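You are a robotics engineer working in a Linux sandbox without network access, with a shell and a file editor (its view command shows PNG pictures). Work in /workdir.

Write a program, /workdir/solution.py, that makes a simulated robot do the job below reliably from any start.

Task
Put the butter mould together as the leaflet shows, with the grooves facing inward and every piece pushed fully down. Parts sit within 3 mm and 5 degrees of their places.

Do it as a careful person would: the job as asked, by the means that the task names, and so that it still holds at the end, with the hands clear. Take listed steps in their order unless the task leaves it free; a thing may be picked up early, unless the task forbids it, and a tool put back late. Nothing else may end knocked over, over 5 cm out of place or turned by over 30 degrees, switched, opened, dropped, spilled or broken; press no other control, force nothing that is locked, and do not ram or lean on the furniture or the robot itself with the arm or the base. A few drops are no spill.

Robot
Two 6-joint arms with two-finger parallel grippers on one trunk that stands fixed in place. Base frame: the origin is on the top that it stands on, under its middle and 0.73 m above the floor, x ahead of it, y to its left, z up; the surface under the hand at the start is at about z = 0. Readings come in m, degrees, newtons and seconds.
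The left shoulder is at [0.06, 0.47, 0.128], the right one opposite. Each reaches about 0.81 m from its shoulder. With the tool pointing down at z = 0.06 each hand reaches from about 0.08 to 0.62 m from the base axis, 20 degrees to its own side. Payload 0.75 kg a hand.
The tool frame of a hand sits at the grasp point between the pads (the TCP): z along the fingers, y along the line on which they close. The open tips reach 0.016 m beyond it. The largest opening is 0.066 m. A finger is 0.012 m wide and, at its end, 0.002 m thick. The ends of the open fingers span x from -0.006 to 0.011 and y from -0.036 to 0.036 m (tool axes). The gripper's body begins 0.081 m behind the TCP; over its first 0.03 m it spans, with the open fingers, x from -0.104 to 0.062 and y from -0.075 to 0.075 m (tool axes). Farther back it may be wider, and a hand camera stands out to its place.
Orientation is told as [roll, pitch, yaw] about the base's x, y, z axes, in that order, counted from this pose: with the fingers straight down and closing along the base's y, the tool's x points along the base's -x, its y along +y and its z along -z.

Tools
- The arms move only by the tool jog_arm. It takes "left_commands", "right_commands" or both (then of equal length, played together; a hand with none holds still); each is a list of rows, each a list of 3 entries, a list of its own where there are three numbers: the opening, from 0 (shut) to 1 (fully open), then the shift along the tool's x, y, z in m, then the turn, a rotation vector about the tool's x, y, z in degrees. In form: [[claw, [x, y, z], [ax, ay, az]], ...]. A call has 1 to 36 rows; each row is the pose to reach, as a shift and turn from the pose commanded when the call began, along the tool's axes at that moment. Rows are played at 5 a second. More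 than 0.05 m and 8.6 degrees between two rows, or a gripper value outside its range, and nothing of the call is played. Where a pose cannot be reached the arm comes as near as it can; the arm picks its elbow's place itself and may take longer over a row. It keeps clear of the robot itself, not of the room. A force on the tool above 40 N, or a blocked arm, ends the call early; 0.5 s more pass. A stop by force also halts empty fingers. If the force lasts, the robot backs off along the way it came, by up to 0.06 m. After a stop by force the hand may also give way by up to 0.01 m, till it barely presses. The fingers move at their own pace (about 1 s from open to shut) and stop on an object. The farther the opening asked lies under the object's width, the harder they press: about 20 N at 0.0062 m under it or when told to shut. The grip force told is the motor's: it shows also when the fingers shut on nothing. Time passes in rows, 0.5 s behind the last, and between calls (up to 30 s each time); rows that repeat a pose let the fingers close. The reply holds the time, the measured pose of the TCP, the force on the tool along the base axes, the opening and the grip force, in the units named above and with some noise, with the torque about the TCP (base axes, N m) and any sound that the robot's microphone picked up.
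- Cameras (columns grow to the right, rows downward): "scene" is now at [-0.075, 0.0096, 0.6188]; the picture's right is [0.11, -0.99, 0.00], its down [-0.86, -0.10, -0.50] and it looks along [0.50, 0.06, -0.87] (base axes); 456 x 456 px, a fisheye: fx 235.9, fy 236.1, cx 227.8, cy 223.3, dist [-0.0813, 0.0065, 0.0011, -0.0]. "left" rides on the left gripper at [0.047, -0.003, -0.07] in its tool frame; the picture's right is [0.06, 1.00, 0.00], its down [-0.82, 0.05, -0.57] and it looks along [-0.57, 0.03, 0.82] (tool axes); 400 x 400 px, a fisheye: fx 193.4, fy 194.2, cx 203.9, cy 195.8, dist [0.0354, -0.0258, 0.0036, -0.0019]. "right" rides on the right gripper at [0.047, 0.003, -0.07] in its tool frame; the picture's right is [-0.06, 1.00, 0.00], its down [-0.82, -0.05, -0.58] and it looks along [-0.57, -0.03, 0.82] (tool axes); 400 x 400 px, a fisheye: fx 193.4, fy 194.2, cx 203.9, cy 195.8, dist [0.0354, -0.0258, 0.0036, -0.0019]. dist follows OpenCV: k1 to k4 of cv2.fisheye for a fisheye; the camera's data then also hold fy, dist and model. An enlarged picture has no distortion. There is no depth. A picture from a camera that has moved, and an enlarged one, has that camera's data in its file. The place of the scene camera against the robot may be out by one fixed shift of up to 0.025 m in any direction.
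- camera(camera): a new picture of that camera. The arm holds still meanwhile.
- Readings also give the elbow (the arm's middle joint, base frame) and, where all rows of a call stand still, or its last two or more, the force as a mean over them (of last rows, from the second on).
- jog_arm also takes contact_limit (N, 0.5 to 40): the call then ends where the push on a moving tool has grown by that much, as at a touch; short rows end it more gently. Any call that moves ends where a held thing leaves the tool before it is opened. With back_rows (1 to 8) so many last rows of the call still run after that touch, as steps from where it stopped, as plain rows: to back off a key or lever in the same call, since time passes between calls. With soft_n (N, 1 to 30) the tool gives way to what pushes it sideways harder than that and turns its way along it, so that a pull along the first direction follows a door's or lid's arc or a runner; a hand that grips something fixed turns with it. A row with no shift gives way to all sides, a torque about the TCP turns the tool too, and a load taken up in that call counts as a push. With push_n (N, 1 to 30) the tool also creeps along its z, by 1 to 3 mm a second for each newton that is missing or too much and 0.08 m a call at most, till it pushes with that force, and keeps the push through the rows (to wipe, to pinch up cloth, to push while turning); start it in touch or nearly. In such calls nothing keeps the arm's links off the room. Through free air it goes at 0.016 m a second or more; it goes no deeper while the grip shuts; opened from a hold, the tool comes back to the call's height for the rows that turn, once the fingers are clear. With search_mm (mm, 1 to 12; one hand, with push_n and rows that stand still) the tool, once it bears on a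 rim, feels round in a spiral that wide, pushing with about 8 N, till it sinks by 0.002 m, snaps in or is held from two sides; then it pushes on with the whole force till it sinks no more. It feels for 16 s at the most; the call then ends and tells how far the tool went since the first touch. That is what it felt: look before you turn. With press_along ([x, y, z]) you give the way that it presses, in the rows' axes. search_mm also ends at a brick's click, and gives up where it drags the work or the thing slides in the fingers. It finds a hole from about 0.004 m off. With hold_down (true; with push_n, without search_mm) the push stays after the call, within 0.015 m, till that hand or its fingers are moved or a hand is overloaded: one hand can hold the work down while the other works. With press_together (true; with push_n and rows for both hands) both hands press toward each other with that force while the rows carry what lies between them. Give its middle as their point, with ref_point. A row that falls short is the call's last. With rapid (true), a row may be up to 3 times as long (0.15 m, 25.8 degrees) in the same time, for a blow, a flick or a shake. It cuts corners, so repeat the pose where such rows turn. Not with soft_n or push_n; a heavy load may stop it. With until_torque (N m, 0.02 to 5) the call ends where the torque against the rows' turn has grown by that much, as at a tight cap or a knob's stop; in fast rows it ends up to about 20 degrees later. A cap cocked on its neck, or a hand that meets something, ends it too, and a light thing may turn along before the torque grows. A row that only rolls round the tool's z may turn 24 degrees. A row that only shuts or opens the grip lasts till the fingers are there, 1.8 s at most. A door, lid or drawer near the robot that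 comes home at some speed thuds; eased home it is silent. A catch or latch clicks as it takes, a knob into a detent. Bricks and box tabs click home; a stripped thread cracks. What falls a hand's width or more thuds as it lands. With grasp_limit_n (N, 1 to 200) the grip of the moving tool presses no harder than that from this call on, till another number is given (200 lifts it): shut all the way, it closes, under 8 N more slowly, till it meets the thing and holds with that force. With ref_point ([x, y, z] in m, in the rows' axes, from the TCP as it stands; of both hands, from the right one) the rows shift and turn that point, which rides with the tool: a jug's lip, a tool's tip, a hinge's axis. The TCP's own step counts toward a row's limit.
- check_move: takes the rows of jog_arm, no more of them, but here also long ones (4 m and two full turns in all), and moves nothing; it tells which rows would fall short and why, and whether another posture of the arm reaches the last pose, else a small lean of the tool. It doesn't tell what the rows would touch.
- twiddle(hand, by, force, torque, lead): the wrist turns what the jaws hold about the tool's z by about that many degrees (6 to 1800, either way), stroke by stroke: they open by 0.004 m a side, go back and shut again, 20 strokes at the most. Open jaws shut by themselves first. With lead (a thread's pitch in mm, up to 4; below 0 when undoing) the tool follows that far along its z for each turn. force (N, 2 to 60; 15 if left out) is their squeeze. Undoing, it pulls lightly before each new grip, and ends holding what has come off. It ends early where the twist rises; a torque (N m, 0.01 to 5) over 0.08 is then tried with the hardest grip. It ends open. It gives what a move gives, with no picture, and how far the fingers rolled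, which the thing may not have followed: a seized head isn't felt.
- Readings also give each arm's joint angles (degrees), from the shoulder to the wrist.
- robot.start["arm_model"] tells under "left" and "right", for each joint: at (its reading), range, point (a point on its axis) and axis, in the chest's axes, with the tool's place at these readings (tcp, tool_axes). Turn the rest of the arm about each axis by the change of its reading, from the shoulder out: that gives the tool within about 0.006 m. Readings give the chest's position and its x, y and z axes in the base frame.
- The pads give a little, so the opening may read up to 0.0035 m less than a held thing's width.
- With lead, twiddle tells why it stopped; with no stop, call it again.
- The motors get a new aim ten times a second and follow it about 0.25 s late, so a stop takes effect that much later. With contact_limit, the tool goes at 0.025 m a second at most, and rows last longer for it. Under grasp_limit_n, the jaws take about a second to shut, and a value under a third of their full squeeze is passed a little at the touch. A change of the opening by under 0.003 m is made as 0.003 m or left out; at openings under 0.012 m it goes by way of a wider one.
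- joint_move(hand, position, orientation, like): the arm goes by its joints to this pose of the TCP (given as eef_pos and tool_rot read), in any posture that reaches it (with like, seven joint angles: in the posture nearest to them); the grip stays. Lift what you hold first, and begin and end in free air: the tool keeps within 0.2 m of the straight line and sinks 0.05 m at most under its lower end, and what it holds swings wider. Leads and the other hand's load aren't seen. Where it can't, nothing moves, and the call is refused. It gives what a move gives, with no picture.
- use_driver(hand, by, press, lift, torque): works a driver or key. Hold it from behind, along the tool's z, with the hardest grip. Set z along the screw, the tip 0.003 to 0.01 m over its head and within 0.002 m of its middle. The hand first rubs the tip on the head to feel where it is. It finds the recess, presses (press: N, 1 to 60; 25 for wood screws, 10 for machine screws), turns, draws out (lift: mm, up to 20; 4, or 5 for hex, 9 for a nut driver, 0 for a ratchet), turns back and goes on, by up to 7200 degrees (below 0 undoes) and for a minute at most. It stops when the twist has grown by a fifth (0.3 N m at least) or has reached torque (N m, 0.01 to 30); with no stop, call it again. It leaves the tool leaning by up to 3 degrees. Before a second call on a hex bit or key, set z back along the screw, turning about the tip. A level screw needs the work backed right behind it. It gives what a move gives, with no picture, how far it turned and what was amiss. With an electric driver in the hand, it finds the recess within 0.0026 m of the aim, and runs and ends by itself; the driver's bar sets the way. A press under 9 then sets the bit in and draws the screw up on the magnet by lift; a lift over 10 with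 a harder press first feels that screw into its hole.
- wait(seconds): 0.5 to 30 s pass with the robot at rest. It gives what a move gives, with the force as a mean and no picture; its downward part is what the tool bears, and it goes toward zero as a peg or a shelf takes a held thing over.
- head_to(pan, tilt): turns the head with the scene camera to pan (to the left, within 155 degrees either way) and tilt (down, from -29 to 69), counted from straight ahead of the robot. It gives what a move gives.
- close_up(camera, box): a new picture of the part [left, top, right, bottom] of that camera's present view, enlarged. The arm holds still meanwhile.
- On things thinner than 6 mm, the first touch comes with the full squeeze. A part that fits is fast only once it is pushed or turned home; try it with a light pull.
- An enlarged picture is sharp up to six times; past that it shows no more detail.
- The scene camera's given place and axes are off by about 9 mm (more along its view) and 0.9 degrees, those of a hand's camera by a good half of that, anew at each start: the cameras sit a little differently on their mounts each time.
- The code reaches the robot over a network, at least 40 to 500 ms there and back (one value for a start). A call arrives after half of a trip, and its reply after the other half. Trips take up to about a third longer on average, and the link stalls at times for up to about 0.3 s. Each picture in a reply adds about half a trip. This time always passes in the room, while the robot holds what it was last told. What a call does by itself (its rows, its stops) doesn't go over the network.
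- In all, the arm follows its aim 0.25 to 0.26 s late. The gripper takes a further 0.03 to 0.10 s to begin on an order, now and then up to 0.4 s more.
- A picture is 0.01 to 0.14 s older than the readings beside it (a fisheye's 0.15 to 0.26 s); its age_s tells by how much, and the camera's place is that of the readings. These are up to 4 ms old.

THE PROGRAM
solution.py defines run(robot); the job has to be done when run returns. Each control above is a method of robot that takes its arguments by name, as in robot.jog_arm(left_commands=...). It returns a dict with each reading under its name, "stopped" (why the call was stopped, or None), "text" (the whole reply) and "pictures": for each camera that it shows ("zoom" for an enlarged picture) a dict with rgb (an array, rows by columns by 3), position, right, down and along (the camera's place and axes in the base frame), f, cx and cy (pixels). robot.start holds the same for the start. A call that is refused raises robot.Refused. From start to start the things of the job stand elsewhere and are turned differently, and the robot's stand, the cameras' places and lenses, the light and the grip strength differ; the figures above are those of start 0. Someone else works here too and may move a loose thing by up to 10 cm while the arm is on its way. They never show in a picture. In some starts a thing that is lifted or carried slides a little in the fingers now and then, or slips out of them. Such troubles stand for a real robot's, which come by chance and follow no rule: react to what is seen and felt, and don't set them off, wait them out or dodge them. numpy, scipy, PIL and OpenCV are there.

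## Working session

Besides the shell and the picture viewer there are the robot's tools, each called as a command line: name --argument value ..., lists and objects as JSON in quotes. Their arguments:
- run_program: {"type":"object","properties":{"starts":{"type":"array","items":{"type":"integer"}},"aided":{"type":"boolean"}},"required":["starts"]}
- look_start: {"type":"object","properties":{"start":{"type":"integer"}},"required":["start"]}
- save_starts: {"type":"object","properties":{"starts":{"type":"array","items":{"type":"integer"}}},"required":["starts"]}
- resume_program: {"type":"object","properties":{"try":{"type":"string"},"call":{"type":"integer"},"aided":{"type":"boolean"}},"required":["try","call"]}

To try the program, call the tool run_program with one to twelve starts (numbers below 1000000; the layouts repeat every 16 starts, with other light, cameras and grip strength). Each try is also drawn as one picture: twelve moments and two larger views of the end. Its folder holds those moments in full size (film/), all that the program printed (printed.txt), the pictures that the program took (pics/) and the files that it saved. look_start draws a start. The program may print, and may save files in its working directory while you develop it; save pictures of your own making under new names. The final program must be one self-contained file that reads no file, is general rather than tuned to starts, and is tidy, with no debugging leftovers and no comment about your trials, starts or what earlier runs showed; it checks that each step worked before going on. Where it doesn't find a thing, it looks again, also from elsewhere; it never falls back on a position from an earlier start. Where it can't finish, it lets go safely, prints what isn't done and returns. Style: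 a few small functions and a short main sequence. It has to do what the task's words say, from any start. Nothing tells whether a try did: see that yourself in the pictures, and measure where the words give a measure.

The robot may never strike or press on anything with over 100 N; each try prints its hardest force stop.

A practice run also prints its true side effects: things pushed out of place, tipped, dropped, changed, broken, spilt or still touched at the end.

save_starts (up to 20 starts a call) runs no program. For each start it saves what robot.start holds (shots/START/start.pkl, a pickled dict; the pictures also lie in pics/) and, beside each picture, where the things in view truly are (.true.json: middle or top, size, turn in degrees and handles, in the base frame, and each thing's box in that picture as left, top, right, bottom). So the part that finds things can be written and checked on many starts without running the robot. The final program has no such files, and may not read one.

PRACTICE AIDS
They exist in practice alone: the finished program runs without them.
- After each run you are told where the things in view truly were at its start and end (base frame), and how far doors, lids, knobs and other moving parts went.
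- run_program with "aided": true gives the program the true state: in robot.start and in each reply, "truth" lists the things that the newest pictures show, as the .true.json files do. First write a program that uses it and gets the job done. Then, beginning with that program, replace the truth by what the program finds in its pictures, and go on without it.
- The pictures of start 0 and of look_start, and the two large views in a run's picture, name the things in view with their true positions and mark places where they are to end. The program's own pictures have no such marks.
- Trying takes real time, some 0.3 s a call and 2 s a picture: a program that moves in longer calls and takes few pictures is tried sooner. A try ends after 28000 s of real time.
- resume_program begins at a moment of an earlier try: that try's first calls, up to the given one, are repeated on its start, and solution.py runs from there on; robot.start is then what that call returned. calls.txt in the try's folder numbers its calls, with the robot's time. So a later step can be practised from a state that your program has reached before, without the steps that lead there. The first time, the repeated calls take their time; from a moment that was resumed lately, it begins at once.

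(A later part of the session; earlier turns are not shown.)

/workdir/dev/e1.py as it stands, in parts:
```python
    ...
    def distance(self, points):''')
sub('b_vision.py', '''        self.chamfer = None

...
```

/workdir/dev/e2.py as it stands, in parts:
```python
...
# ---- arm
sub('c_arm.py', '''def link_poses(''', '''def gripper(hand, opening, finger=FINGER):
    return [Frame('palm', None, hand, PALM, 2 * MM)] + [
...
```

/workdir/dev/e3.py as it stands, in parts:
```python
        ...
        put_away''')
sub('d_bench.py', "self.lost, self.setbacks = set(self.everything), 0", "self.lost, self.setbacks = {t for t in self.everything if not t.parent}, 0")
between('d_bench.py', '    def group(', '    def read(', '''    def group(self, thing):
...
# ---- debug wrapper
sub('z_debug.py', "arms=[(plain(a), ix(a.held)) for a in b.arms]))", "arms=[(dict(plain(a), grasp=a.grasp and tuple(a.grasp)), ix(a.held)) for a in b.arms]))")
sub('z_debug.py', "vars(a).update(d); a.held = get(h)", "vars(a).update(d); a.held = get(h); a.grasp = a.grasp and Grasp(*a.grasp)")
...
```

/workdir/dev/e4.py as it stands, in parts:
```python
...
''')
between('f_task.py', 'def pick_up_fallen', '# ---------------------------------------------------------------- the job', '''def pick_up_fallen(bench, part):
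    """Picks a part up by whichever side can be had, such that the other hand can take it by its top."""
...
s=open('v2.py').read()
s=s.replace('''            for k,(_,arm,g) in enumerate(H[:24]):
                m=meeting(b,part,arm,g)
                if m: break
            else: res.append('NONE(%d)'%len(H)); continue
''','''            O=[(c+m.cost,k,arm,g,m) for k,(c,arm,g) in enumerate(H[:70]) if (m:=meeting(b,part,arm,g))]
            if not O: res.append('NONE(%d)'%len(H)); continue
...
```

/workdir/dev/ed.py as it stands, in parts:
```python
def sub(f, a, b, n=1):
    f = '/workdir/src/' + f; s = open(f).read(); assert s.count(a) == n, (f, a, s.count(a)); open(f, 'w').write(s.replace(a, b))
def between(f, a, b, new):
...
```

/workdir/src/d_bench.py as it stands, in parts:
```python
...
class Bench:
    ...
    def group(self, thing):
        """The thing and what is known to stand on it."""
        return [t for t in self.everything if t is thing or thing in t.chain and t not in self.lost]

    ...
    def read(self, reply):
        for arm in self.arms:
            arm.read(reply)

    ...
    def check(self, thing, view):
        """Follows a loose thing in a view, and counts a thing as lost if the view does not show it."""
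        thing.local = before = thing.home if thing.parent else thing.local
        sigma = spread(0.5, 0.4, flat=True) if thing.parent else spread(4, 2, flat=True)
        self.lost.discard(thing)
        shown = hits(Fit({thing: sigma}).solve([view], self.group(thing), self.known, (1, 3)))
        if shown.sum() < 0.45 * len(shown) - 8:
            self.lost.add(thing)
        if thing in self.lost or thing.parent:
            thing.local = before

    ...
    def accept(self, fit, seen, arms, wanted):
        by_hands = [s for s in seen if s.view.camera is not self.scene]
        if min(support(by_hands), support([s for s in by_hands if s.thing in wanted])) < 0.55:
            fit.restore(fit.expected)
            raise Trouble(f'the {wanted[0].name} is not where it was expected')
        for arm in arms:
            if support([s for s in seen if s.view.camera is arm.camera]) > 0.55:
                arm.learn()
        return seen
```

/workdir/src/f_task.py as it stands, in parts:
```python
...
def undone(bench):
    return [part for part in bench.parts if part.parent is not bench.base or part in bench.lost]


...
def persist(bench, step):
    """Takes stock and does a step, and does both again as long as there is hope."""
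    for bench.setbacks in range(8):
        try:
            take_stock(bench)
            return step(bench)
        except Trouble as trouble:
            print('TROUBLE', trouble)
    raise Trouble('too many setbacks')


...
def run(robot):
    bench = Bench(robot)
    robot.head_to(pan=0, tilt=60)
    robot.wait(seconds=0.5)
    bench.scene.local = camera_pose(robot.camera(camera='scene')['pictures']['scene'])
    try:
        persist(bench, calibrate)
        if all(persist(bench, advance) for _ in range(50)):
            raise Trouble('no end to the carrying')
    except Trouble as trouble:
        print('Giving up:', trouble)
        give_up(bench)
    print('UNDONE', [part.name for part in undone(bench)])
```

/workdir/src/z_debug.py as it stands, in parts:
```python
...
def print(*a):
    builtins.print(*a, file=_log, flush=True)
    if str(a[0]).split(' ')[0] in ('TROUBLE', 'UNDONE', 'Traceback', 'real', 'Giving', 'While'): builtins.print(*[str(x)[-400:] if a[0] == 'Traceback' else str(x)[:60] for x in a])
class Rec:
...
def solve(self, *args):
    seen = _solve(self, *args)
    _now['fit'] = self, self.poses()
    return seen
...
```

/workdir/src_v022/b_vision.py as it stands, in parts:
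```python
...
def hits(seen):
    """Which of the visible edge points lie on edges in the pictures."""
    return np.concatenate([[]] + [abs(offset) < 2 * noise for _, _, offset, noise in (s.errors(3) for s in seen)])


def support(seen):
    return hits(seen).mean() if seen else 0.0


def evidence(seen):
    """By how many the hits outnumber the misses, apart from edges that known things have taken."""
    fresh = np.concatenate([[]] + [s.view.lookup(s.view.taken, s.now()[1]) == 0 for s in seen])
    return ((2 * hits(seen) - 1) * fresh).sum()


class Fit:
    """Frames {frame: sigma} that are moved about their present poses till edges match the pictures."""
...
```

run_program --starts '[26,27,28,29]'

```text
start 26: the program ran to its end; ended at 534 s after 486 calls; force stops 0; side effects: none; picture: runs/027_start26/film.png
truly, at the start (base frame, m): mould base middle [0.236, 0.034, 0.017], turned 37.0 degrees; long mould board middle [0.406, 0.369, 0.036], turned -88.0 degrees; end board middle [0.469, 0.311, 0.032], turned -88.0 degrees; mould yoke middle [0.246, -0.196, 0.026], turned -83.0 degrees; long mould board middle [0.346, 0.366, 0.036], turned -88.0 degrees; end board middle [0.464, 0.431, 0.032], turned -88.0 degrees; mould yoke middle [0.444, 0.035, 0.026], turned 155.0 degrees; butter presser middle [0.535, -0.281, 0.025], turned -92.0 degrees; draining rack middle [0.406, 0.369, 0.008], turned -88.0 degrees; leaflet middle [0.625, 0.042, 0.133], turned -91.0 degrees
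truly, at the end (base frame, m): mould base middle [0.236, 0.034, 0.017], turned 37.0 degrees; long mould board middle [0.257, 0.006, 0.05], turned -143.0 degrees; end board middle [0.189, -0.003, 0.054], turned -53.0 degrees; mould yoke middle [0.172, -0.014, 0.071], turned 37.0 degrees; long mould board middle [0.215, 0.062, 0.05], turned 37.0 degrees; end board middle [0.284, 0.07, 0.054], turned 127.0 degrees; mould yoke middle [0.3, 0.083, 0.071], turned -142.0 degrees; butter presser middle [0.236, 0.033, 0.093], turned 37.0 degrees; draining rack middle [0.403, 0.368, 0.008], turned -87.0 degrees
TROUBLE (belief of rack moved by [ 14.  37. -15.])
TROUBLE (belief of rack moved by [  9.  59. -15.])
TROUBLE the long board is not where it was expected
TROUBLE (belief of rack moved by [10.  6.  8.])
TROUBLE (belief of yoke moved by [ -3. -12.   0.])
TROUBLE (belief of yoke moved by [  0. -25.   0.])
UNDONE []
real 623 s, cpu 95 s, calls 487

start 27: the program ran to its end; ended at 746 s after 559 calls; force stops 0; side effects: none; picture: runs/027_start27/film.png
truly, at the start (base frame, m): mould base middle [0.253, 0.053, 0.017], turned -16.0 degrees; long mould board middle [0.318, 0.38, 0.036], turned -60.0 degrees; end board middle [0.4, 0.358, 0.032], turned -60.0 degrees; mould yoke middle [0.13, -0.118, 0.026], turned -48.0 degrees; long mould board middle [0.266, 0.35, 0.036], turned -60.0 degrees; end board middle [0.34, 0.462, 0.032], turned -60.0 degrees; mould yoke middle [0.369, -0.144, 0.026], turned -153.0 degrees; butter presser middle [0.351, -0.281, 0.025], turned -11.0 degrees; draining rack middle [0.318, 0.38, 0.008], turned -60.0 degrees; leaflet middle [0.618, 0.142, 0.133], turned -97.0 degrees
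truly, at the end (base frame, m): mould base middle [0.253, 0.052, 0.017], turned -16.0 degrees; long mould board middle [0.243, 0.019, 0.05], turned 164.0 degrees; end board middle [0.311, 0.037, 0.054], turned -106.0 degrees; mould yoke middle [0.33, 0.031, 0.071], turned -15.0 degrees; long mould board middle [0.262, 0.086, 0.05], turned -16.0 degrees; end board middle [0.195, 0.069, 0.054], turned -106.0 degrees; mould yoke middle [0.175, 0.075, 0.071], turned 164.0 degrees; butter presser middle [0.254, 0.052, 0.093], turned -16.0 degrees; draining rack middle [0.318, 0.38, 0.008], turned -60.0 degrees
TROUBLE (belief of rack moved by [ 29. -53. -15.])
TROUBLE the long board is not where it was expected
TROUBLE (belief of rack moved by [ 25.  86. -15.])
TROUBLE the end board is not where it was expected
TROUBLE (belief of yoke moved by [ -7.  10. -15.])
TROUBLE (belief of yoke moved by [ 51. -32.   0.])
TROUBLE the yoke is not where it was expected
TROUBLE (belief of base moved by [-35. -20.   0.])
UNDONE []
real 943 s, cpu 227 s, calls 560

start 28: the program ran to its end; ended at 832 s after 629 calls; force stops 0; side effects: none; picture: runs/027_start28/film.png
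truly, at the start (base frame, m): mould base middle [0.216, 0.031, 0.017], turned -14.0 degrees; long mould board middle [0.309, 0.344, 0.036], turned -76.0 degrees; end board middle [0.381, 0.3, 0.032], turned -76.0 degrees; mould yoke middle [0.234, -0.121, 0.026], turned 88.0 degrees; long mould board middle [0.25, 0.329, 0.036], turned -76.0 degrees; end board middle [0.352, 0.416, 0.032], turned -76.0 degrees; mould yoke middle [0.194, -0.279, 0.026], turned -12.0 degrees; butter presser middle [0.515, -0.224, 0.025], turned -64.0 degrees; draining rack middle [0.309, 0.344, 0.008], turned -76.0 degrees; leaflet middle [0.552, 0.127, 0.133], turned -89.0 degrees
truly, at the end (base frame, m): mould base middle [0.216, 0.032, 0.017], turned -14.0 degrees; long mould board middle [0.207, -0.001, 0.05], turned 166.0 degrees; end board middle [0.274, 0.018, 0.054], turned -104.0 degrees; mould yoke middle [0.295, 0.013, 0.071], turned 165.0 degrees; long mould board middle [0.225, 0.066, 0.05], turned -14.0 degrees; end board middle [0.158, 0.047, 0.054], turned -104.0 degrees; mould yoke middle [0.137, 0.052, 0.071], turned 166.0 degrees; butter presser middle [0.217, 0.032, 0.093], turned -14.0 degrees; draining rack middle [0.308, 0.344, 0.008], turned -76.0 degrees
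TROUBLE (belief of rack moved by [26. 54.  0.])
TROUBLE the long board is not where it was expected
TROUBLE left arm stopped: stopped in row 5 (left hand): the held thi
TROUBLE (belief of base moved by [60. 67.  0.])
TROUBLE right arm stopped: stopped in row 5 (right hand): the held t
TROUBLE the yoke is not where it was expected
TROUBLE (belief of yoke moved by [ -4. -11.   0.])
TROUBLE (belief of base moved by [ 42. -43.   0.])
TROUBLE right arm stopped: stopped (right hand): the held thing left
UNDONE []
real 1369 s, cpu 614 s, calls 630

start 29: the program ran to its end; ended at 713 s after 494 calls; force stops 0; side effects: none; picture: runs/027_start29/film.png
truly, at the start (base frame, m): mould base middle [0.3, 0.026, 0.017], turned 3.0 degrees; long mould board middle [0.255, 0.308, 0.036], turned -112.0 degrees; end board middle [0.289, 0.23, 0.032], turned -112.0 degrees; mould yoke middle [0.149, -0.174, 0.026], turned -52.0 degrees; long mould board middle [0.2, 0.331, 0.036], turned -112.0 degrees; end board middle [0.333, 0.342, 0.032], turned -112.0 degrees; mould yoke middle [0.305, -0.199, 0.026], turned -30.0 degrees; butter presser middle [0.4, -0.344, 0.025], turned 173.0 degrees; leaflet middle [0.595, 0.005, 0.133], turned -92.0 degrees; draining rack middle [0.255, 0.308, 0.008], turned -112.0 degrees
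truly, at the end (base frame, m): mould base middle [0.3, 0.026, 0.017], turned 3.0 degrees; long mould board middle [0.302, -0.008, 0.05], turned -177.0 degrees; end board middle [0.36, 0.03, 0.054], turned -86.0 degrees; mould yoke middle [0.22, 0.023, 0.071], turned -177.0 degrees; long mould board middle [0.298, 0.061, 0.05], turned 3.0 degrees; end board middle [0.24, 0.023, 0.054], turned 93.0 degrees; mould yoke middle [0.382, 0.032, 0.071], turned -177.0 degrees; butter presser middle [0.3, 0.026, 0.093], turned -177.0 degrees; draining rack middle [0.255, 0.309, 0.008], turned -112.0 degrees
TROUBLE (belief of base moved by [ 10.   7. -15.])
TROUBLE (belief of rack moved by [11.  5.  0.])
TROUBLE (belief of rack moved by [-29. -53.   0.])
TROUBLE (belief of base moved by [-38. -12.   0.])
TROUBLE (belief of base moved by [ -1. -25.   8.])
UNDONE []
real 794 s, cpu 94 s, calls 495
```

```bash
cd /workdir; python3 dev/sum.py 027 | sed 's/bottom [-0-9.]* //g; s/scene [a-z] //g' | cut -c1-700; grep -A7 -E "belief of rack moved by \[( 14|-29)" runs/027_start2[69]/debug.txt -h | cut -c1-220; grep -A16 -E "belief of base moved by \[-38" runs/027_start29/debug.txt -h | grep -E "look|hover|belief" | cut -c1-250
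```

```text
027_start26 !(belief of rack moved by [ 14.  37. -15.])! |Ll0 ppLhhsR !(belief of rack moved by [  9.  59. -15.])! |Ll0 !the long board is not where it was expected! |Ll0 ppLhhsR |El0 pp L9/0.9 hhsR !(belief of rack moved by [10.  6.  8.])! |El0 ppLhhsR !(belief of yoke moved by [ -3. -12.   0.])! |Yr0 pp L7/0.9 hhsR !(belief of yoke moved by [  0. -25.   0.])! |Yl20 ppLhhsR |Pr10 ppLhsR UNDONE []
027_start27 !(belief of rack moved by [ 29. -53. -15.])! |Ll0 !the long board is not where it was expected! |Ll0 ppLhhsR |Ll0 ppLhhsR !(belief of rack moved by [ 25.  86. -15.])! |El0 !the end board is not where it was expected! |El0 ppLhhsR |El0 ppLhhsR !(belief of yoke moved by [ -7.  10. -15.])! |Yr10 ppLhhs(-1.4 1.4 7.0) hhsR !(belief of yoke moved by [ 51. -32.   0.])! |Yr10 !the yoke is not where it was expected! 
   HUNT@410 {422 True [ 125 -122 -0] [ 0 0 -138] 299/0.92 | right y 285/0.93 merit 1.13} |Yr10 pppLhhsR !(belief of base moved by [-35. -20.   0.])! |Pr10 ppLhhsR UNDONE []
027_start28 !(belief of rack moved by [26. 54.  0.])! |Ll0 !the long board is not where it was expected! |Ll0 ppLhhsR |Ll0 pp !left arm stopped: stopped in row 5 (left hand): the ! 
   HUNT@127 {140 True [303 346 6] [ 0 -0 -76] 430/0.85 | left l 412/0.90 merit 0.68} |Ll0 ppLhhsR |El0 ppLhhsR |El0 ppLhhsR !(belief of base moved by [60. 67.  0.])! |Yr20 pp !right arm stopped: stopped in row 5 (right hand): th! 
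   HUNT@346 {359 False [ 195 -281 9] [-90 0 65] 314/0.93 | right y 330/0.63 merit 0.80} {359 False [187 395 63] [-148 1 -79] 329/0.44 merit -0.10} {365 True [ 195 -281 9] [ 90 -0 -115] 314/0.92 | left y 308/0.97 merit 1.25} |Yr8(fallen 12) !the yoke is not where it was expected! 
   HUNT@372 {386 True [ 271 -344 9] [-90 0 65] 313/0.98 | right y 308/0.90 merit 1.23} |Yr0(fallen 12) ppL MEET ppL |Yl2 hhsR !(belief of yoke moved by [ -4. -11.   0.])! |Yr10 ppLhhsR(-0.7 2.2 -1.3) !(belief of base moved by [ 42. -43.   0.])! |Pr0 pp L28/1.0 !right arm stopped: stopped (right hand): the held th! 
   HUNT@557 {570 True [ 517 -223 -1] [ -0 -0 116] 314/0.86 | right p 236/1.00 merit 0.72} |Pr10 ppLhhsR UNDONE []
027_start29 !(belief of base moved by [ 10.   7. -15.])! |Ll0 ppLhhsR !(belief of rack moved by [11.  5.  0.])! |Ll0 ppLhhsR |El0 ppLhhsR !(belief of rack moved by [-29. -53.   0.])! |El10 ppLhhsR !(belief of base moved by [-38. -12.   0.])! |Yr0 ppLhhsR !(belief of base moved by [ -1. -25.   8.])! |Yr20 ppLhhsR(-0.6 2.6 -1.6) |Pr10 ppLhhhsR UNDONE []
TROUBLE (belief of rack moved by [ 14.  37. -15.])
PLAN long board left 0.14 tilt 0 [0.21 0.06 0.02]
    look 39: scene r 445/0.68 e 160/0.86 e 60/0.22 l 338/0.81 l 416/0.77 | left r 318/0.89 e 169/0.89 l 148/0.93 l 295/0.87  moved rack 9.9 scene 5.0 left hand 3.7
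  pick [ 53.72  16.55 -32.4   -0.03  -0.67  14.66]
   arrive 0 [-0.05  0.37  0.18 -0.01 -0.13 -0.48] 0.34
    look 44: scene r 421/0.71 e 143/0.88 e 13/0.85 l 218/0.89 l 365/0.90 | left r 211/0.88 e 17/0.82 e 37/0.89 l 131/0.80 l 156/0.92  moved rack 3.7 scene 2.7 left hand 2.6
  pick [ 0.22 -0.57  1.29 -0.48 -0.31  0.42]
  closed 0.0132 31.1 [ 1.34 -0.35 -1.   -0.68 -0.16  0.11]
--
TROUBLE (belief of rack moved by [-29. -53.   0.])
PLAN end board left 0.42 tilt 10 [0.36 0.03 0.03]
    look 226: scene r 774/0.37 e 155/0.38 | left r 394/0.85 e 117/0.92  moved rack 8.4 scene 2.5 left hand 11.8
  pick [ 58.34   6.76 -22.9   -0.35   0.3    0.23]
   arrive 0 [ 0.83 -0.36  0.65 -0.23  0.19  0.63] 0.63
    look 231: scene r 742/0.78 e 124/0.76 | left r 474/0.79 e 75/0.88  moved rack 7.2 scene 6.3 left hand 6.4
  pick [ 0.18 -0.53  0.74  0.06 -0.16 -0.86]
  closed 0.0088 33.4 [ 0.49  1.46  1.49  0.03 -0.23 -0.22]
TROUBLE (belief of base moved by [-38. -12.   0.])
    look 294: scene y 128/0.98 | right y 128/0.93  moved 
    look 299: scene y 126/0.99 | right y 114/0.94  moved 
    look 314: scene b 197/0.93 y 128/0.97 | right b 162/0.87 e 14/1.00 e 77/0.95 l 176/0.95 l 25/0.68 y 128/0.94 | left b 184/0.74 e 77/0.83 e 75/0.87 l 230/0.85 l 166/0.93 y 234/0.88  moved base 12.1 scene 3.5 right hand 2.8 left hand 2.5
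  hover [-10.98  39.27  18.35   1.2    0.27   1.04] goal [ 0.54 -0.09 -0.    0.   -0.   -0.09]
    look 324: scene b 233/0.97 l 52/0.92 l 35/0.94 y 134/0.95 | right b 232/0.76 e 32/0.97 e 50/1.00 l 133/0.94 l 33/0.88 y 127/0.87 | left b 193/0.77 e 106/0.87 e 75/0.71 l 234/0.88 l 149/0.93 y 267/0.84  moved scene 2.1
  hover [ 0.12  0.26  0.13  0.16 -0.17  0.03] goal [ 0.17  0.05 -0.    0.   -0.   -0.53]
```

```bash
cd /workdir/dev && python3 - <<'E'
from ed import *
import re
sub('b_vision.py','''def evidence(seen):''','''def belied(seen):
    """Whether enough of the things is visible to tell that they are not there."""
    shown = hits(seen)
    return shown.sum() < 0.45 * len(shown) - 8


def evidence(seen):''')
sub('d_bench.py','''        shown = hits(Fit({thing: sigma}).solve([view], self.group(thing), self.known, (1, 3)))
        if shown.sum() < 0.45 * len(shown) - 8:
''','''        if belied(Fit({thing: sigma}).solve([view], self.group(thing), self.known, (1, 3))):
''')
sub('d_bench.py','''        if min(support(by_hands), support([s for s in by_hands if s.thing in wanted])) < 0.55:
''','''        if (min(support(by_hands), support([s for s in by_hands if s.thing in wanted])) < 0.55
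                or belied([s for s in seen if s not in by_hands])):
''')
sub('f_task.py',"print('TROUBLE', trouble)","print('Setback:', trouble)")
sub('f_task.py',"    print('UNDONE', [part.name for part in undone(bench)])\n","""    left = ', '.join(part.name for part in undone(bench))
    print(f'Not in place: {left}.' if left else 'The mould is put together.')
""")
for f in ('c_arm.py','f_task.py'):
    p='/workdir/src/'+f; L=open(p).read().split('\n')
    L=[l+'  #D' if re.match(r"\s*print\('(  |PLAN|MEET)",l) else l for l in L]; open(p,'w').write('\n'.join(L))
sub('z_debug.py',"""    builtins.print(*a, file=_log, flush=True)
""","""    if a[0] == 'Setback:': a = ('TROUBLE',) + a[1:]
    if str(a[0]).startswith(('Not in place', 'The mould is')): a = ('UNDONE', a[0])
    builtins.print(*a, file=_log, flush=True)
""")
E
cat > build.sh <<'E'
#!/bin/bash
cd /workdir/src
if [ "$1" = final ]; then cat [a-y]_*.py | grep -v '  #D$' > ../solution.py; else cat [a-z]_*.py > ../solution.py; fi
python -m py_compile ../solution.py && wc -l ../solution.py
E
cd ..; sed -i "s/^MOVE = .*/MOVE = 0/" src/z_debug.py; ./dev/build.sh final; grep -n "print(" solution.py; ./dev/build.sh; timeout 500 python3 dev/smoke.py 027_start26 60
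```

```text
1576 ../solution.py
1191:            print('Trying another viewpoint:', trouble)
1548:            print('Setback:', trouble)
1560:                print('While giving up:', trouble)
1573:        print('Giving up:', trouble)
1576:    print(f'Not in place: {left}.' if left else 'The mould is put together.')
1737 ../solution.py
TROUBLE the base is not where it was expected
TROUBLE the base is not where it was expected
real 9 s, cpu 15 s, calls 37
replayed to 59
```

run_program --starts '[30,31,32,33,34,35,36,37,38,39,40,41]'

```text
start 30: the program ran to its end; ended at 669 s after 595 calls; force stops 0; side effects: none; picture: runs/028_start30/film.png
truly, at the start (base frame, m): mould base middle [0.302, -0.046, 0.017], turned -103.0 degrees; long mould board middle [0.352, 0.243, 0.036], turned -89.0 degrees; end board middle [0.413, 0.184, 0.032], turned -89.0 degrees; mould yoke middle [0.135, -0.131, 0.026], turned -134.0 degrees; long mould board middle [0.292, 0.242, 0.036], turned -89.0 degrees; end board middle [0.41, 0.304, 0.032], turned -89.0 degrees; mould yoke middle [0.174, -0.355, 0.026], turned 30.0 degrees; butter presser middle [0.488, -0.346, 0.025], turned 4.0 degrees; draining rack middle [0.352, 0.243, 0.008], turned -89.0 degrees; leaflet middle [0.606, -0.047, 0.133], turned -87.0 degrees
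truly, at the end (base frame, m): mould base middle [0.302, -0.046, 0.017], turned -103.0 degrees; long mould board middle [0.336, -0.054, 0.05], turned -103.0 degrees; end board middle [0.289, -0.105, 0.054], turned -13.0 degrees; mould yoke middle [0.284, -0.126, 0.071], turned 77.0 degrees; long mould board middle [0.269, -0.039, 0.05], turned 77.0 degrees; end board middle [0.315, 0.012, 0.054], turned 167.0 degrees; mould yoke middle [0.321, 0.033, 0.071], turned 77.0 degrees; butter presser middle [0.303, -0.048, 0.093], turned 77.0 degrees; draining rack middle [0.351, 0.243, 0.008], turned -89.0 degrees
TROUBLE the end board is not where it was expected
TROUBLE the fingers do not get round the yoke
UNDONE The mould is put together.
real 893 s, cpu 118 s, calls 596

start 31: the program ran to its end; ended at 146 s after 133 calls; force stops 0; side effects: none; picture: runs/028_start31/film.png
truly, at the start (base frame, m): mould base middle [0.339, -0.058, 0.017], turned -30.0 degrees; long mould board middle [0.24, 0.287, 0.036], turned -72.0 degrees; end board middle [0.315, 0.249, 0.032], turned -72.0 degrees; mould yoke middle [0.368, -0.305, 0.026], turned 2.0 degrees; long mould board middle [0.183, 0.268, 0.036], turned -72.0 degrees; end board middle [0.278, 0.363, 0.032], turned -72.0 degrees; mould yoke middle [0.253, -0.414, 0.026], turned -147.0 degrees; butter presser middle [0.55, -0.3, 0.025], turned -19.0 degrees; draining rack middle [0.24, 0.287, 0.008], turned -72.0 degrees; leaflet middle [0.643, 0.028, 0.133], turned -84.0 degrees
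truly, at the end (base frame, m): mould base middle [0.339, -0.058, 0.017], turned -30.0 degrees; long mould board middle [0.24, 0.287, 0.036], turned -72.0 degrees; end board middle [0.315, 0.249, 0.032], turned -72.0 degrees; mould yoke middle [0.368, -0.305, 0.026], turned 2.0 degrees; long mould board middle [0.183, 0.268, 0.036], turned -72.0 degrees; end board middle [0.278, 0.363, 0.032], turned -72.0 degrees; mould yoke middle [0.253, -0.414, 0.026], turned -147.0 degrees; butter presser middle [0.55, -0.3, 0.025], turned -19.0 degrees; draining rack middle [0.24, 0.287, 0.008], turned -72.0 degrees
TROUBLE the base is not where it was expected
TROUBLE the base is not where it was expected
TROUBLE the base is not where it was expected
TROUBLE the base is not where it was expected
TROUBLE the base is not where it was expected
TROUBLE the base is not where it was expected
TROUBLE the base is not where it was expected
TROUBLE the base is not where it was expected
Giving up: too many setbacks
UNDONE Not in place: long board, long board, end board, end board, 
real 222 s, cpu 38 s, calls 134

start 32: the program ran to its end; ended at 877 s after 648 calls; force stops 0; side effects: none; picture: runs/028_start32/film.png
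truly, at the start (base frame, m): mould base middle [0.247, 0.038, 0.017], turned -171.0 degrees; long mould board middle [0.251, 0.33, 0.036], turned -110.0 degrees; end board middle [0.286, 0.253, 0.032], turned -110.0 degrees; mould yoke middle [0.473, -0.059, 0.026], turned 139.0 degrees; long mould board middle [0.194, 0.35, 0.036], turned -110.0 degrees; end board middle [0.328, 0.365, 0.032], turned -110.0 degrees; mould yoke middle [0.118, -0.127, 0.026], turned -17.0 degrees; butter presser middle [0.396, -0.207, 0.025], turned 45.0 degrees; draining rack middle [0.251, 0.33, 0.008], turned -110.0 degrees; leaflet middle [0.649, 0.13, 0.133], turned -92.0 degrees
truly, at the end (base frame, m): mould base middle [0.247, 0.038, 0.017], turned -171.0 degrees; long mould board middle [0.252, 0.004, 0.05], turned -171.0 degrees; end board middle [0.306, 0.047, 0.054], turned 99.0 degrees; mould yoke middle [0.326, 0.05, 0.071], turned -171.0 degrees; long mould board middle [0.241, 0.073, 0.05], turned 8.0 degrees; end board middle [0.188, 0.029, 0.054], turned 98.0 degrees; mould yoke middle [0.167, 0.026, 0.071], turned 9.0 degrees; butter presser middle [0.247, 0.037, 0.093], turned -171.0 degrees; draining rack middle [0.25, 0.33, 0.008], turned -110.0 degrees
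TROUBLE the long board is not where it was expected
TROUBLE the long board is not where it was expected
TROUBLE the yoke is not where it was expected
TROUBLE the presser is not where it was expected
TROUBLE the presser is not where it was expected
TROUBLE the presser is not where it was expected
TROUBLE the presser is not where it was expected
TROUBLE the presser is not where it was expected
UNDONE The mould is put together.
real 1482 s, cpu 362 s, calls 649

start 33: the program ran to its end; ended at 161 s after 133 calls; force stops 0; side effects: none; picture: runs/028_start33/film.png
truly, at the start (base frame, m): mould base middle [0.264, 0.068, 0.017], turned -89.0 degrees; long mould board middle [0.334, 0.364, 0.036], turned -64.0 degrees; end board middle [0.415, 0.337, 0.032], turned -64.0 degrees; mould yoke middle [0.425, -0.076, 0.026], turned 62.0 degrees; long mould board middle [0.28, 0.338, 0.036], turned -64.0 degrees; end board middle [0.362, 0.445, 0.032], turned -64.0 degrees; mould yoke middle [0.19, -0.112, 0.026], turned -92.0 degrees; butter presser middle [0.301, -0.224, 0.025], turned 41.0 degrees; draining rack middle [0.334, 0.364, 0.008], turned -64.0 degrees; leaflet middle [0.606, 0.038, 0.133], turned -92.0 degrees
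truly, at the end (base frame, m): mould base middle [0.264, 0.068, 0.017], turned -89.0 degrees; long mould board middle [0.334, 0.364, 0.036], turned -64.0 degrees; end board middle [0.415, 0.337, 0.032], turned -64.0 degrees; mould yoke middle [0.425, -0.076, 0.026], turned 62.0 degrees; long mould board middle [0.28, 0.338, 0.036], turned -64.0 degrees; end board middle [0.362, 0.445, 0.032], turned -64.0 degrees; mould yoke middle [0.19, -0.112, 0.026], turned -92.0 degrees; butter presser middle [0.301, -0.224, 0.025], turned 41.0 degrees; draining rack middle [0.334, 0.364, 0.008], turned -64.0 degrees
TROUBLE the base is not where it was expected
TROUBLE the base is not where it was expected
TROUBLE the base is not where it was expected
TROUBLE the base is not where it was expected
TROUBLE the base is not where it was expected
TROUBLE the base is not where it was expected
TROUBLE the base is not where it was expected
TROUBLE the base is not where it was expected
Giving up: too many setbacks
UNDONE Not in place: long board, long board, end board, end board, 
real 233 s, cpu 37 s, calls 134

start 34: the program ran to its end; ended at 158 s after 133 calls; force stops 0; side effects: none; picture: runs/028_start34/film.png
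truly, at the start (base frame, m): mould base middle [0.236, -0.158, 0.017], turned -55.0 degrees; long mould board middle [0.15, 0.229, 0.036], turned -110.0 degrees; end board middle [0.187, 0.152, 0.032], turned -110.0 degrees; mould yoke middle [0.447, -0.417, 0.026], turned 71.0 degrees; long mould board middle [0.094, 0.249, 0.036], turned -110.0 degrees; end board middle [0.227, 0.265, 0.032], turned -110.0 degrees; mould yoke middle [0.01, -0.293, 0.026], turned -66.0 degrees; butter presser middle [0.227, -0.37, 0.025], turned 2.0 degrees; leaflet middle [0.507, -0.122, 0.133], turned -84.0 degrees; draining rack middle [0.15, 0.229, 0.008], turned -110.0 degrees
truly, at the end (base frame, m): mould base middle [0.236, -0.158, 0.017], turned -55.0 degrees; long mould board middle [0.15, 0.229, 0.036], turned -110.0 degrees; end board middle [0.187, 0.152, 0.032], turned -110.0 degrees; mould yoke middle [0.447, -0.417, 0.026], turned 71.0 degrees; long mould board middle [0.094, 0.249, 0.036], turned -110.0 degrees; end board middle [0.227, 0.265, 0.032], turned -110.0 degrees; mould yoke middle [0.01, -0.293, 0.026], turned -66.0 degrees; butter presser middle [0.227, -0.37, 0.025], turned 2.0 degrees; draining rack middle [0.15, 0.229, 0.008], turned -110.0 degrees
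TROUBLE the base is not where it was expected
TROUBLE the base is not where it was expected
TROUBLE the base is not where it was expected
TROUBLE the base is not where it was expected
TROUBLE the base is not where it was expected
TROUBLE the base is not where it was expected
TROUBLE the base is not where it was expected
TROUBLE the base is not where it was expected
Giving up: too many setbacks
UNDONE Not in place: long board, long board, end board, end board, 
real 250 s, cpu 43 s, calls 134

start 35: the program ran to its end; ended at 719 s after 560 calls; force stops 0; side effects: none; picture: runs/028_start35/film.png
truly, at the start (base frame, m): mould base middle [0.333, 0.048, 0.017], turned -115.0 degrees; long mould board middle [0.267, 0.38, 0.036], turned -91.0 degrees; end board middle [0.326, 0.319, 0.032], turned -91.0 degrees; mould yoke middle [0.109, -0.025, 0.026], turned 17.0 degrees; long mould board middle [0.207, 0.381, 0.036], turned -91.0 degrees; end board middle [0.328, 0.439, 0.032], turned -91.0 degrees; mould yoke middle [0.134, 0.108, 0.026], turned -169.0 degrees; butter presser middle [0.35, -0.269, 0.025], turned 63.0 degrees; draining rack middle [0.267, 0.38, 0.008], turned -91.0 degrees; leaflet middle [0.606, 0.1, 0.133], turned -81.0 degrees
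truly, at the end (base frame, m): mould base middle [0.333, 0.048, 0.017], turned -115.0 degrees; long mould board middle [0.365, 0.033, 0.05], turned -115.0 degrees; end board middle [0.306, -0.007, 0.054], turned -25.0 degrees; mould yoke middle [0.299, -0.026, 0.071], turned -115.0 degrees; long mould board middle [0.302, 0.062, 0.05], turned 65.0 degrees; end board middle [0.358, 0.102, 0.054], turned -25.0 degrees; mould yoke middle [0.367, 0.121, 0.071], turned 65.0 degrees; butter presser middle [0.335, 0.048, 0.093], turned -115.0 degrees; draining rack middle [0.267, 0.38, 0.008], turned -91.0 degrees
TROUBLE the long board is not where it was expected
TROUBLE the long board is not where it was expected
TROUBLE the long board is not where it was expected
TROUBLE the long board is not where it was expected
TROUBLE the presser is not where it was expected
TROUBLE right arm stopped: stopped in row 5 (right hand): the held t
UNDONE The mould is put together.
real 986 s, cpu 143 s, calls 561

start 36: the program ran to its end; ended at 1088 s after 715 calls; force stops 0; side effects: none; picture: runs/028_start36/film.png
truly, at the start (base frame, m): mould base middle [0.265, -0.05, 0.017], turned -90.0 degrees; long mould board middle [0.148, 0.239, 0.036], turned -129.0 degrees; end board middle [0.156, 0.155, 0.032], turned -129.0 degrees; mould yoke middle [0.332, -0.22, 0.026], turned -92.0 degrees; long mould board middle [0.101, 0.277, 0.036], turned -129.0 degrees; end board middle [0.232, 0.248, 0.032], turned -129.0 degrees; mould yoke middle [0.429, -0.198, 0.026], turned -178.0 degrees; butter presser middle [0.423, -0.407, 0.025], turned -116.0 degrees; draining rack middle [0.148, 0.239, 0.008], turned -129.0 degrees; leaflet middle [0.608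, -0.097, 0.133], turned -92.0 degrees
truly, at the end (base frame, m): mould base middle [0.265, -0.05, 0.017], turned -90.0 degrees; long mould board middle [0.301, -0.05, 0.05], turned -90.0 degrees; end board middle [0.266, -0.111, 0.054], turned 179.0 degrees; mould yoke middle [0.266, 0.031, 0.071], turned -90.0 degrees; long mould board middle [0.231, -0.05, 0.05], turned 90.0 degrees; end board middle [0.266, 0.01, 0.054], turned 0.0 degrees; mould yoke middle [0.265, -0.131, 0.071], turned 90.0 degrees; butter presser middle [0.267, -0.05, 0.093], turned 90.0 degrees; draining rack middle [0.148, 0.239, 0.008], turned -129.0 degrees
TROUBLE the long board is not where it was expected
TROUBLE the long board is not where it was expected
TROUBLE the yoke is not where it was expected
TROUBLE the yoke is not where it was expected
UNDONE The mould is put together.
real 1414 s, cpu 163 s, calls 716

start 37: the program ran to its end; ended at 821 s after 660 calls; force stops 0; side effects: none; picture: runs/028_start37/film.png
truly, at the start (base frame, m): mould base middle [0.198, -0.041, 0.017], turned 94.0 degrees; long mould board middle [0.242, 0.249, 0.036], turned -96.0 degrees; end board middle [0.295, 0.183, 0.032], turned -96.0 degrees; mould yoke middle [0.208, -0.25, 0.026], turned -135.0 degrees; long mould board middle [0.182, 0.254, 0.036], turned -96.0 degrees; end board middle [0.307, 0.302, 0.032], turned -96.0 degrees; mould yoke middle [0.18, -0.353, 0.026], turned 56.0 degrees; butter presser middle [0.346, -0.27, 0.025], turned 128.0 degrees; leaflet middle [0.536, -0.115, 0.133], turned -88.0 degrees; draining rack middle [0.242, 0.249, 0.008], turned -96.0 degrees
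truly, at the end (base frame, m): mould base middle [0.198, -0.041, 0.017], turned 94.0 degrees; long mould board middle [0.232, -0.039, 0.05], turned -86.0 degrees; end board middle [0.202, -0.102, 0.054], turned -175.0 degrees; mould yoke middle [0.192, 0.039, 0.071], turned 95.0 degrees; long mould board middle [0.163, -0.044, 0.05], turned 94.0 degrees; end board middle [0.193, 0.018, 0.054], turned 4.0 degrees; mould yoke middle [0.203, -0.122, 0.071], turned 95.0 degrees; butter presser middle [0.198, -0.041, 0.093], turned 94.0 degrees; draining rack middle [0.242, 0.249, 0.008], turned -96.0 degrees
TROUBLE the end board is not where it was expected
TROUBLE the end board is not where it was expected
TROUBLE the end board is not where it was expected
TROUBLE the end board is not where it was expected
UNDONE The mould is put together.
real 1152 s, cpu 155 s, calls 661

start 38: the program ran to its end; ended at 954 s after 628 calls; force stops 0; side effects: none; picture: runs/028_start38/film.png
truly, at the start (base frame, m): mould base middle [0.224, -0.048, 0.017], turned -81.0 degrees; long mould board middle [0.283, 0.281, 0.036], turned -118.0 degrees; end board middle [0.308, 0.2, 0.032], turned -118.0 degrees; mould yoke middle [0.2, -0.275, 0.026], turned 55.0 degrees; long mould board middle [0.23, 0.309, 0.036], turned -118.0 degrees; end board middle [0.364, 0.307, 0.032], turned -118.0 degrees; mould yoke middle [0.372, -0.35, 0.026], turned -149.0 degrees; butter presser middle [0.393, -0.151, 0.025], turned 105.0 degrees; draining rack middle [0.283, 0.281, 0.008], turned -118.0 degrees; leaflet middle [0.591, -0.076, 0.133], turned -87.0 degrees
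truly, at the end (base frame, m): mould base middle [0.224, -0.048, 0.017], turned -81.0 degrees; long mould board middle [0.258, -0.043, 0.05], turned -81.0 degrees; end board middle [0.233, -0.108, 0.054], turned -171.0 degrees; mould yoke middle [0.236, -0.128, 0.071], turned 99.0 degrees; long mould board middle [0.19, -0.053, 0.05], turned 99.0 degrees; end board middle [0.215, 0.011, 0.054], turned 9.0 degrees; mould yoke middle [0.212, 0.031, 0.071], turned 98.0 degrees; butter presser middle [0.407, -0.213, 0.025], turned 104.0 degrees; draining rack middle [0.283, 0.281, 0.008], turned -118.0 degrees
TROUBLE the yoke is not where it was expected
TROUBLE the presser is not where it was expected
TROUBLE the presser is not where it was expected
TROUBLE the presser is not where it was expected
TROUBLE the presser is not where it was expected
TROUBLE the presser is not where it was expected
TROUBLE the presser is not where it was expected
TROUBLE the presser is not where it was expected
TROUBLE the presser is not where it was expected
Giving up: too many setbacks
UNDONE Not in place: presser.
real 1691 s, cpu 572 s, calls 629

start 39: the program ran to its end; ended at 985 s after 889 calls; force stops 0; side effects: none; picture: runs/028_start39/film.png
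truly, at the start (base frame, m): mould base middle [0.414, 0.084, 0.017], turned -82.0 degrees; long mould board middle [0.356, 0.374, 0.036], turned -78.0 degrees; end board middle [0.426, 0.327, 0.032], turned -78.0 degrees; mould yoke middle [0.263, -0.013, 0.026], turned 176.0 degrees; long mould board middle [0.297, 0.362, 0.036], turned -78.0 degrees; end board middle [0.402, 0.445, 0.032], turned -78.0 degrees; mould yoke middle [0.18, 0.062, 0.026], turned -173.0 degrees; butter presser middle [0.458, -0.208, 0.025], turned -180.0 degrees; draining rack middle [0.356, 0.374, 0.008], turned -78.0 degrees; leaflet middle [0.639, 0.104, 0.133], turned -93.0 degrees
truly, at the end (base frame, m): mould base middle [0.414, 0.083, 0.017], turned -82.0 degrees; long mould board middle [0.448, 0.088, 0.05], turned -82.0 degrees; end board middle [0.421, 0.024, 0.054], turned 8.0 degrees; mould yoke middle [0.462, 0.423, 0.013], turned 46.0 degrees; long mould board middle [0.373, 0.077, 0.051], turned 98.0 degrees; end board middle [0.403, 0.142, 0.054], turned 8.0 degrees; mould yoke middle [0.18, 0.062, 0.026], turned -173.0 degrees; butter presser middle [0.458, -0.208, 0.025], turned -180.0 degrees; draining rack middle [0.355, 0.374, 0.008], turned -79.0 degrees
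TROUBLE the long board is not where it was expected
TROUBLE the yoke is not where it was expected
TROUBLE the yoke is not where it was expected
TROUBLE left arm stopped: stopped (left hand): the held thing left t
TROUBLE the yoke is not where it was expected
TROUBLE the yoke is not where it was expected
TROUBLE the yoke is not where it was expected
TROUBLE the yoke is not where it was expected
TROUBLE the yoke is not where it was expected
TROUBLE the yoke is not where it was expected
TROUBLE the yoke is not where it was expected
TROUBLE left arm stopped: stopped (left hand): the held thing left t
Giving up: too many setbacks
UNDONE Not in place: yoke, yoke, presser.
real 1520 s, cpu 227 s, calls 890

start 40: the program ran to its end; ended at 865 s after 645 calls; force stops 0; side effects: none; picture: runs/028_start40/film.png
truly, at the start (base frame, m): mould base middle [0.297, -0.034, 0.017], turned -86.0 degrees; long mould board middle [0.241, 0.301, 0.036], turned -104.0 degrees; end board middle [0.284, 0.228, 0.032], turned -104.0 degrees; mould yoke middle [0.187, -0.272, 0.026], turned 74.0 degrees; long mould board middle [0.183, 0.316, 0.036], turned -104.0 degrees; end board middle [0.314, 0.344, 0.032], turned -104.0 degrees; mould yoke middle [0.453, -0.059, 0.026], turned -39.0 degrees; butter presser middle [0.433, -0.242, 0.025], turned 171.0 degrees; draining rack middle [0.241, 0.301, 0.008], turned -104.0 degrees; leaflet middle [0.635, 0.047, 0.133], turned -91.0 degrees
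truly, at the end (base frame, m): mould base middle [0.297, -0.034, 0.017], turned -86.0 degrees; long mould board middle [0.331, -0.032, 0.05], turned -86.0 degrees; end board middle [0.301, -0.094, 0.054], turned -177.0 degrees; mould yoke middle [0.302, -0.115, 0.071], turned 93.0 degrees; long mould board middle [0.262, -0.036, 0.05], turned 93.0 degrees; end board middle [0.294, 0.025, 0.054], turned 4.0 degrees; mould yoke middle [0.292, 0.046, 0.071], turned -87.0 degrees; butter presser middle [0.433, -0.242, 0.025], turned 171.0 degrees; draining rack middle [0.24, 0.301, 0.008], turned -105.0 degrees
TROUBLE the presser is not where it was expected
TROUBLE the presser is not where it was expected
TROUBLE the presser is not where it was expected
TROUBLE the presser is not where it was expected
TROUBLE the presser is not where it was expected
TROUBLE the presser is not where it was expected
TROUBLE the presser is not where it was expected
TROUBLE the presser is not where it was expected
Giving up: too many setbacks
UNDONE Not in place: presser.
real 1604 s, cpu 534 s, calls 646

start 41: the program ran to its end; ended at 409 s after 364 calls; force stops 0; side effects: none; picture: runs/028_start41/film.png
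truly, at the start (base frame, m): mould base middle [0.348, 0.119, 0.017], turned 93.0 degrees; long mould board middle [0.292, 0.414, 0.036], turned -110.0 degrees; end board middle [0.327, 0.337, 0.032], turned -110.0 degrees; mould yoke middle [0.186, -0.062, 0.026], turned -107.0 degrees; long mould board middle [0.235, 0.435, 0.036], turned -110.0 degrees; end board middle [0.369, 0.45, 0.032], turned -110.0 degrees; mould yoke middle [0.26, -0.187, 0.026], turned -159.0 degrees; butter presser middle [0.417, -0.172, 0.025], turned 35.0 degrees; draining rack middle [0.292, 0.414, 0.008], turned -110.0 degrees
truly, at the end (base frame, m): mould base middle [0.348, 0.119, 0.017], turned 93.0 degrees; long mould board middle [0.382, 0.121, 0.05], turned -87.0 degrees; end board middle [0.328, 0.337, 0.032], turned -110.0 degrees; mould yoke middle [0.186, -0.062, 0.026], turned -107.0 degrees; long mould board middle [0.313, 0.117, 0.05], turned 93.0 degrees; end board middle [0.369, 0.45, 0.032], turned -110.0 degrees; mould yoke middle [0.26, -0.187, 0.026], turned -159.0 degrees; butter presser middle [0.417, -0.172, 0.025], turned 35.0 degrees; draining rack middle [0.292, 0.414, 0.008], turned -110.0 degrees
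TROUBLE the end board is not where it was expected
TROUBLE the end board is not where it was expected
TROUBLE the end board is not where it was expected
TROUBLE the end board is not where it was expected
TROUBLE the end board is not where it was expected
TROUBLE the end board is not where it was expected
TROUBLE the end board is not where it was expected
TROUBLE the end board is not where it was expected
Giving up: too many setbacks
UNDONE Not in place: end board, end board, yoke, yoke, presser.
real 542 s, cpu 75 s, calls 365
```

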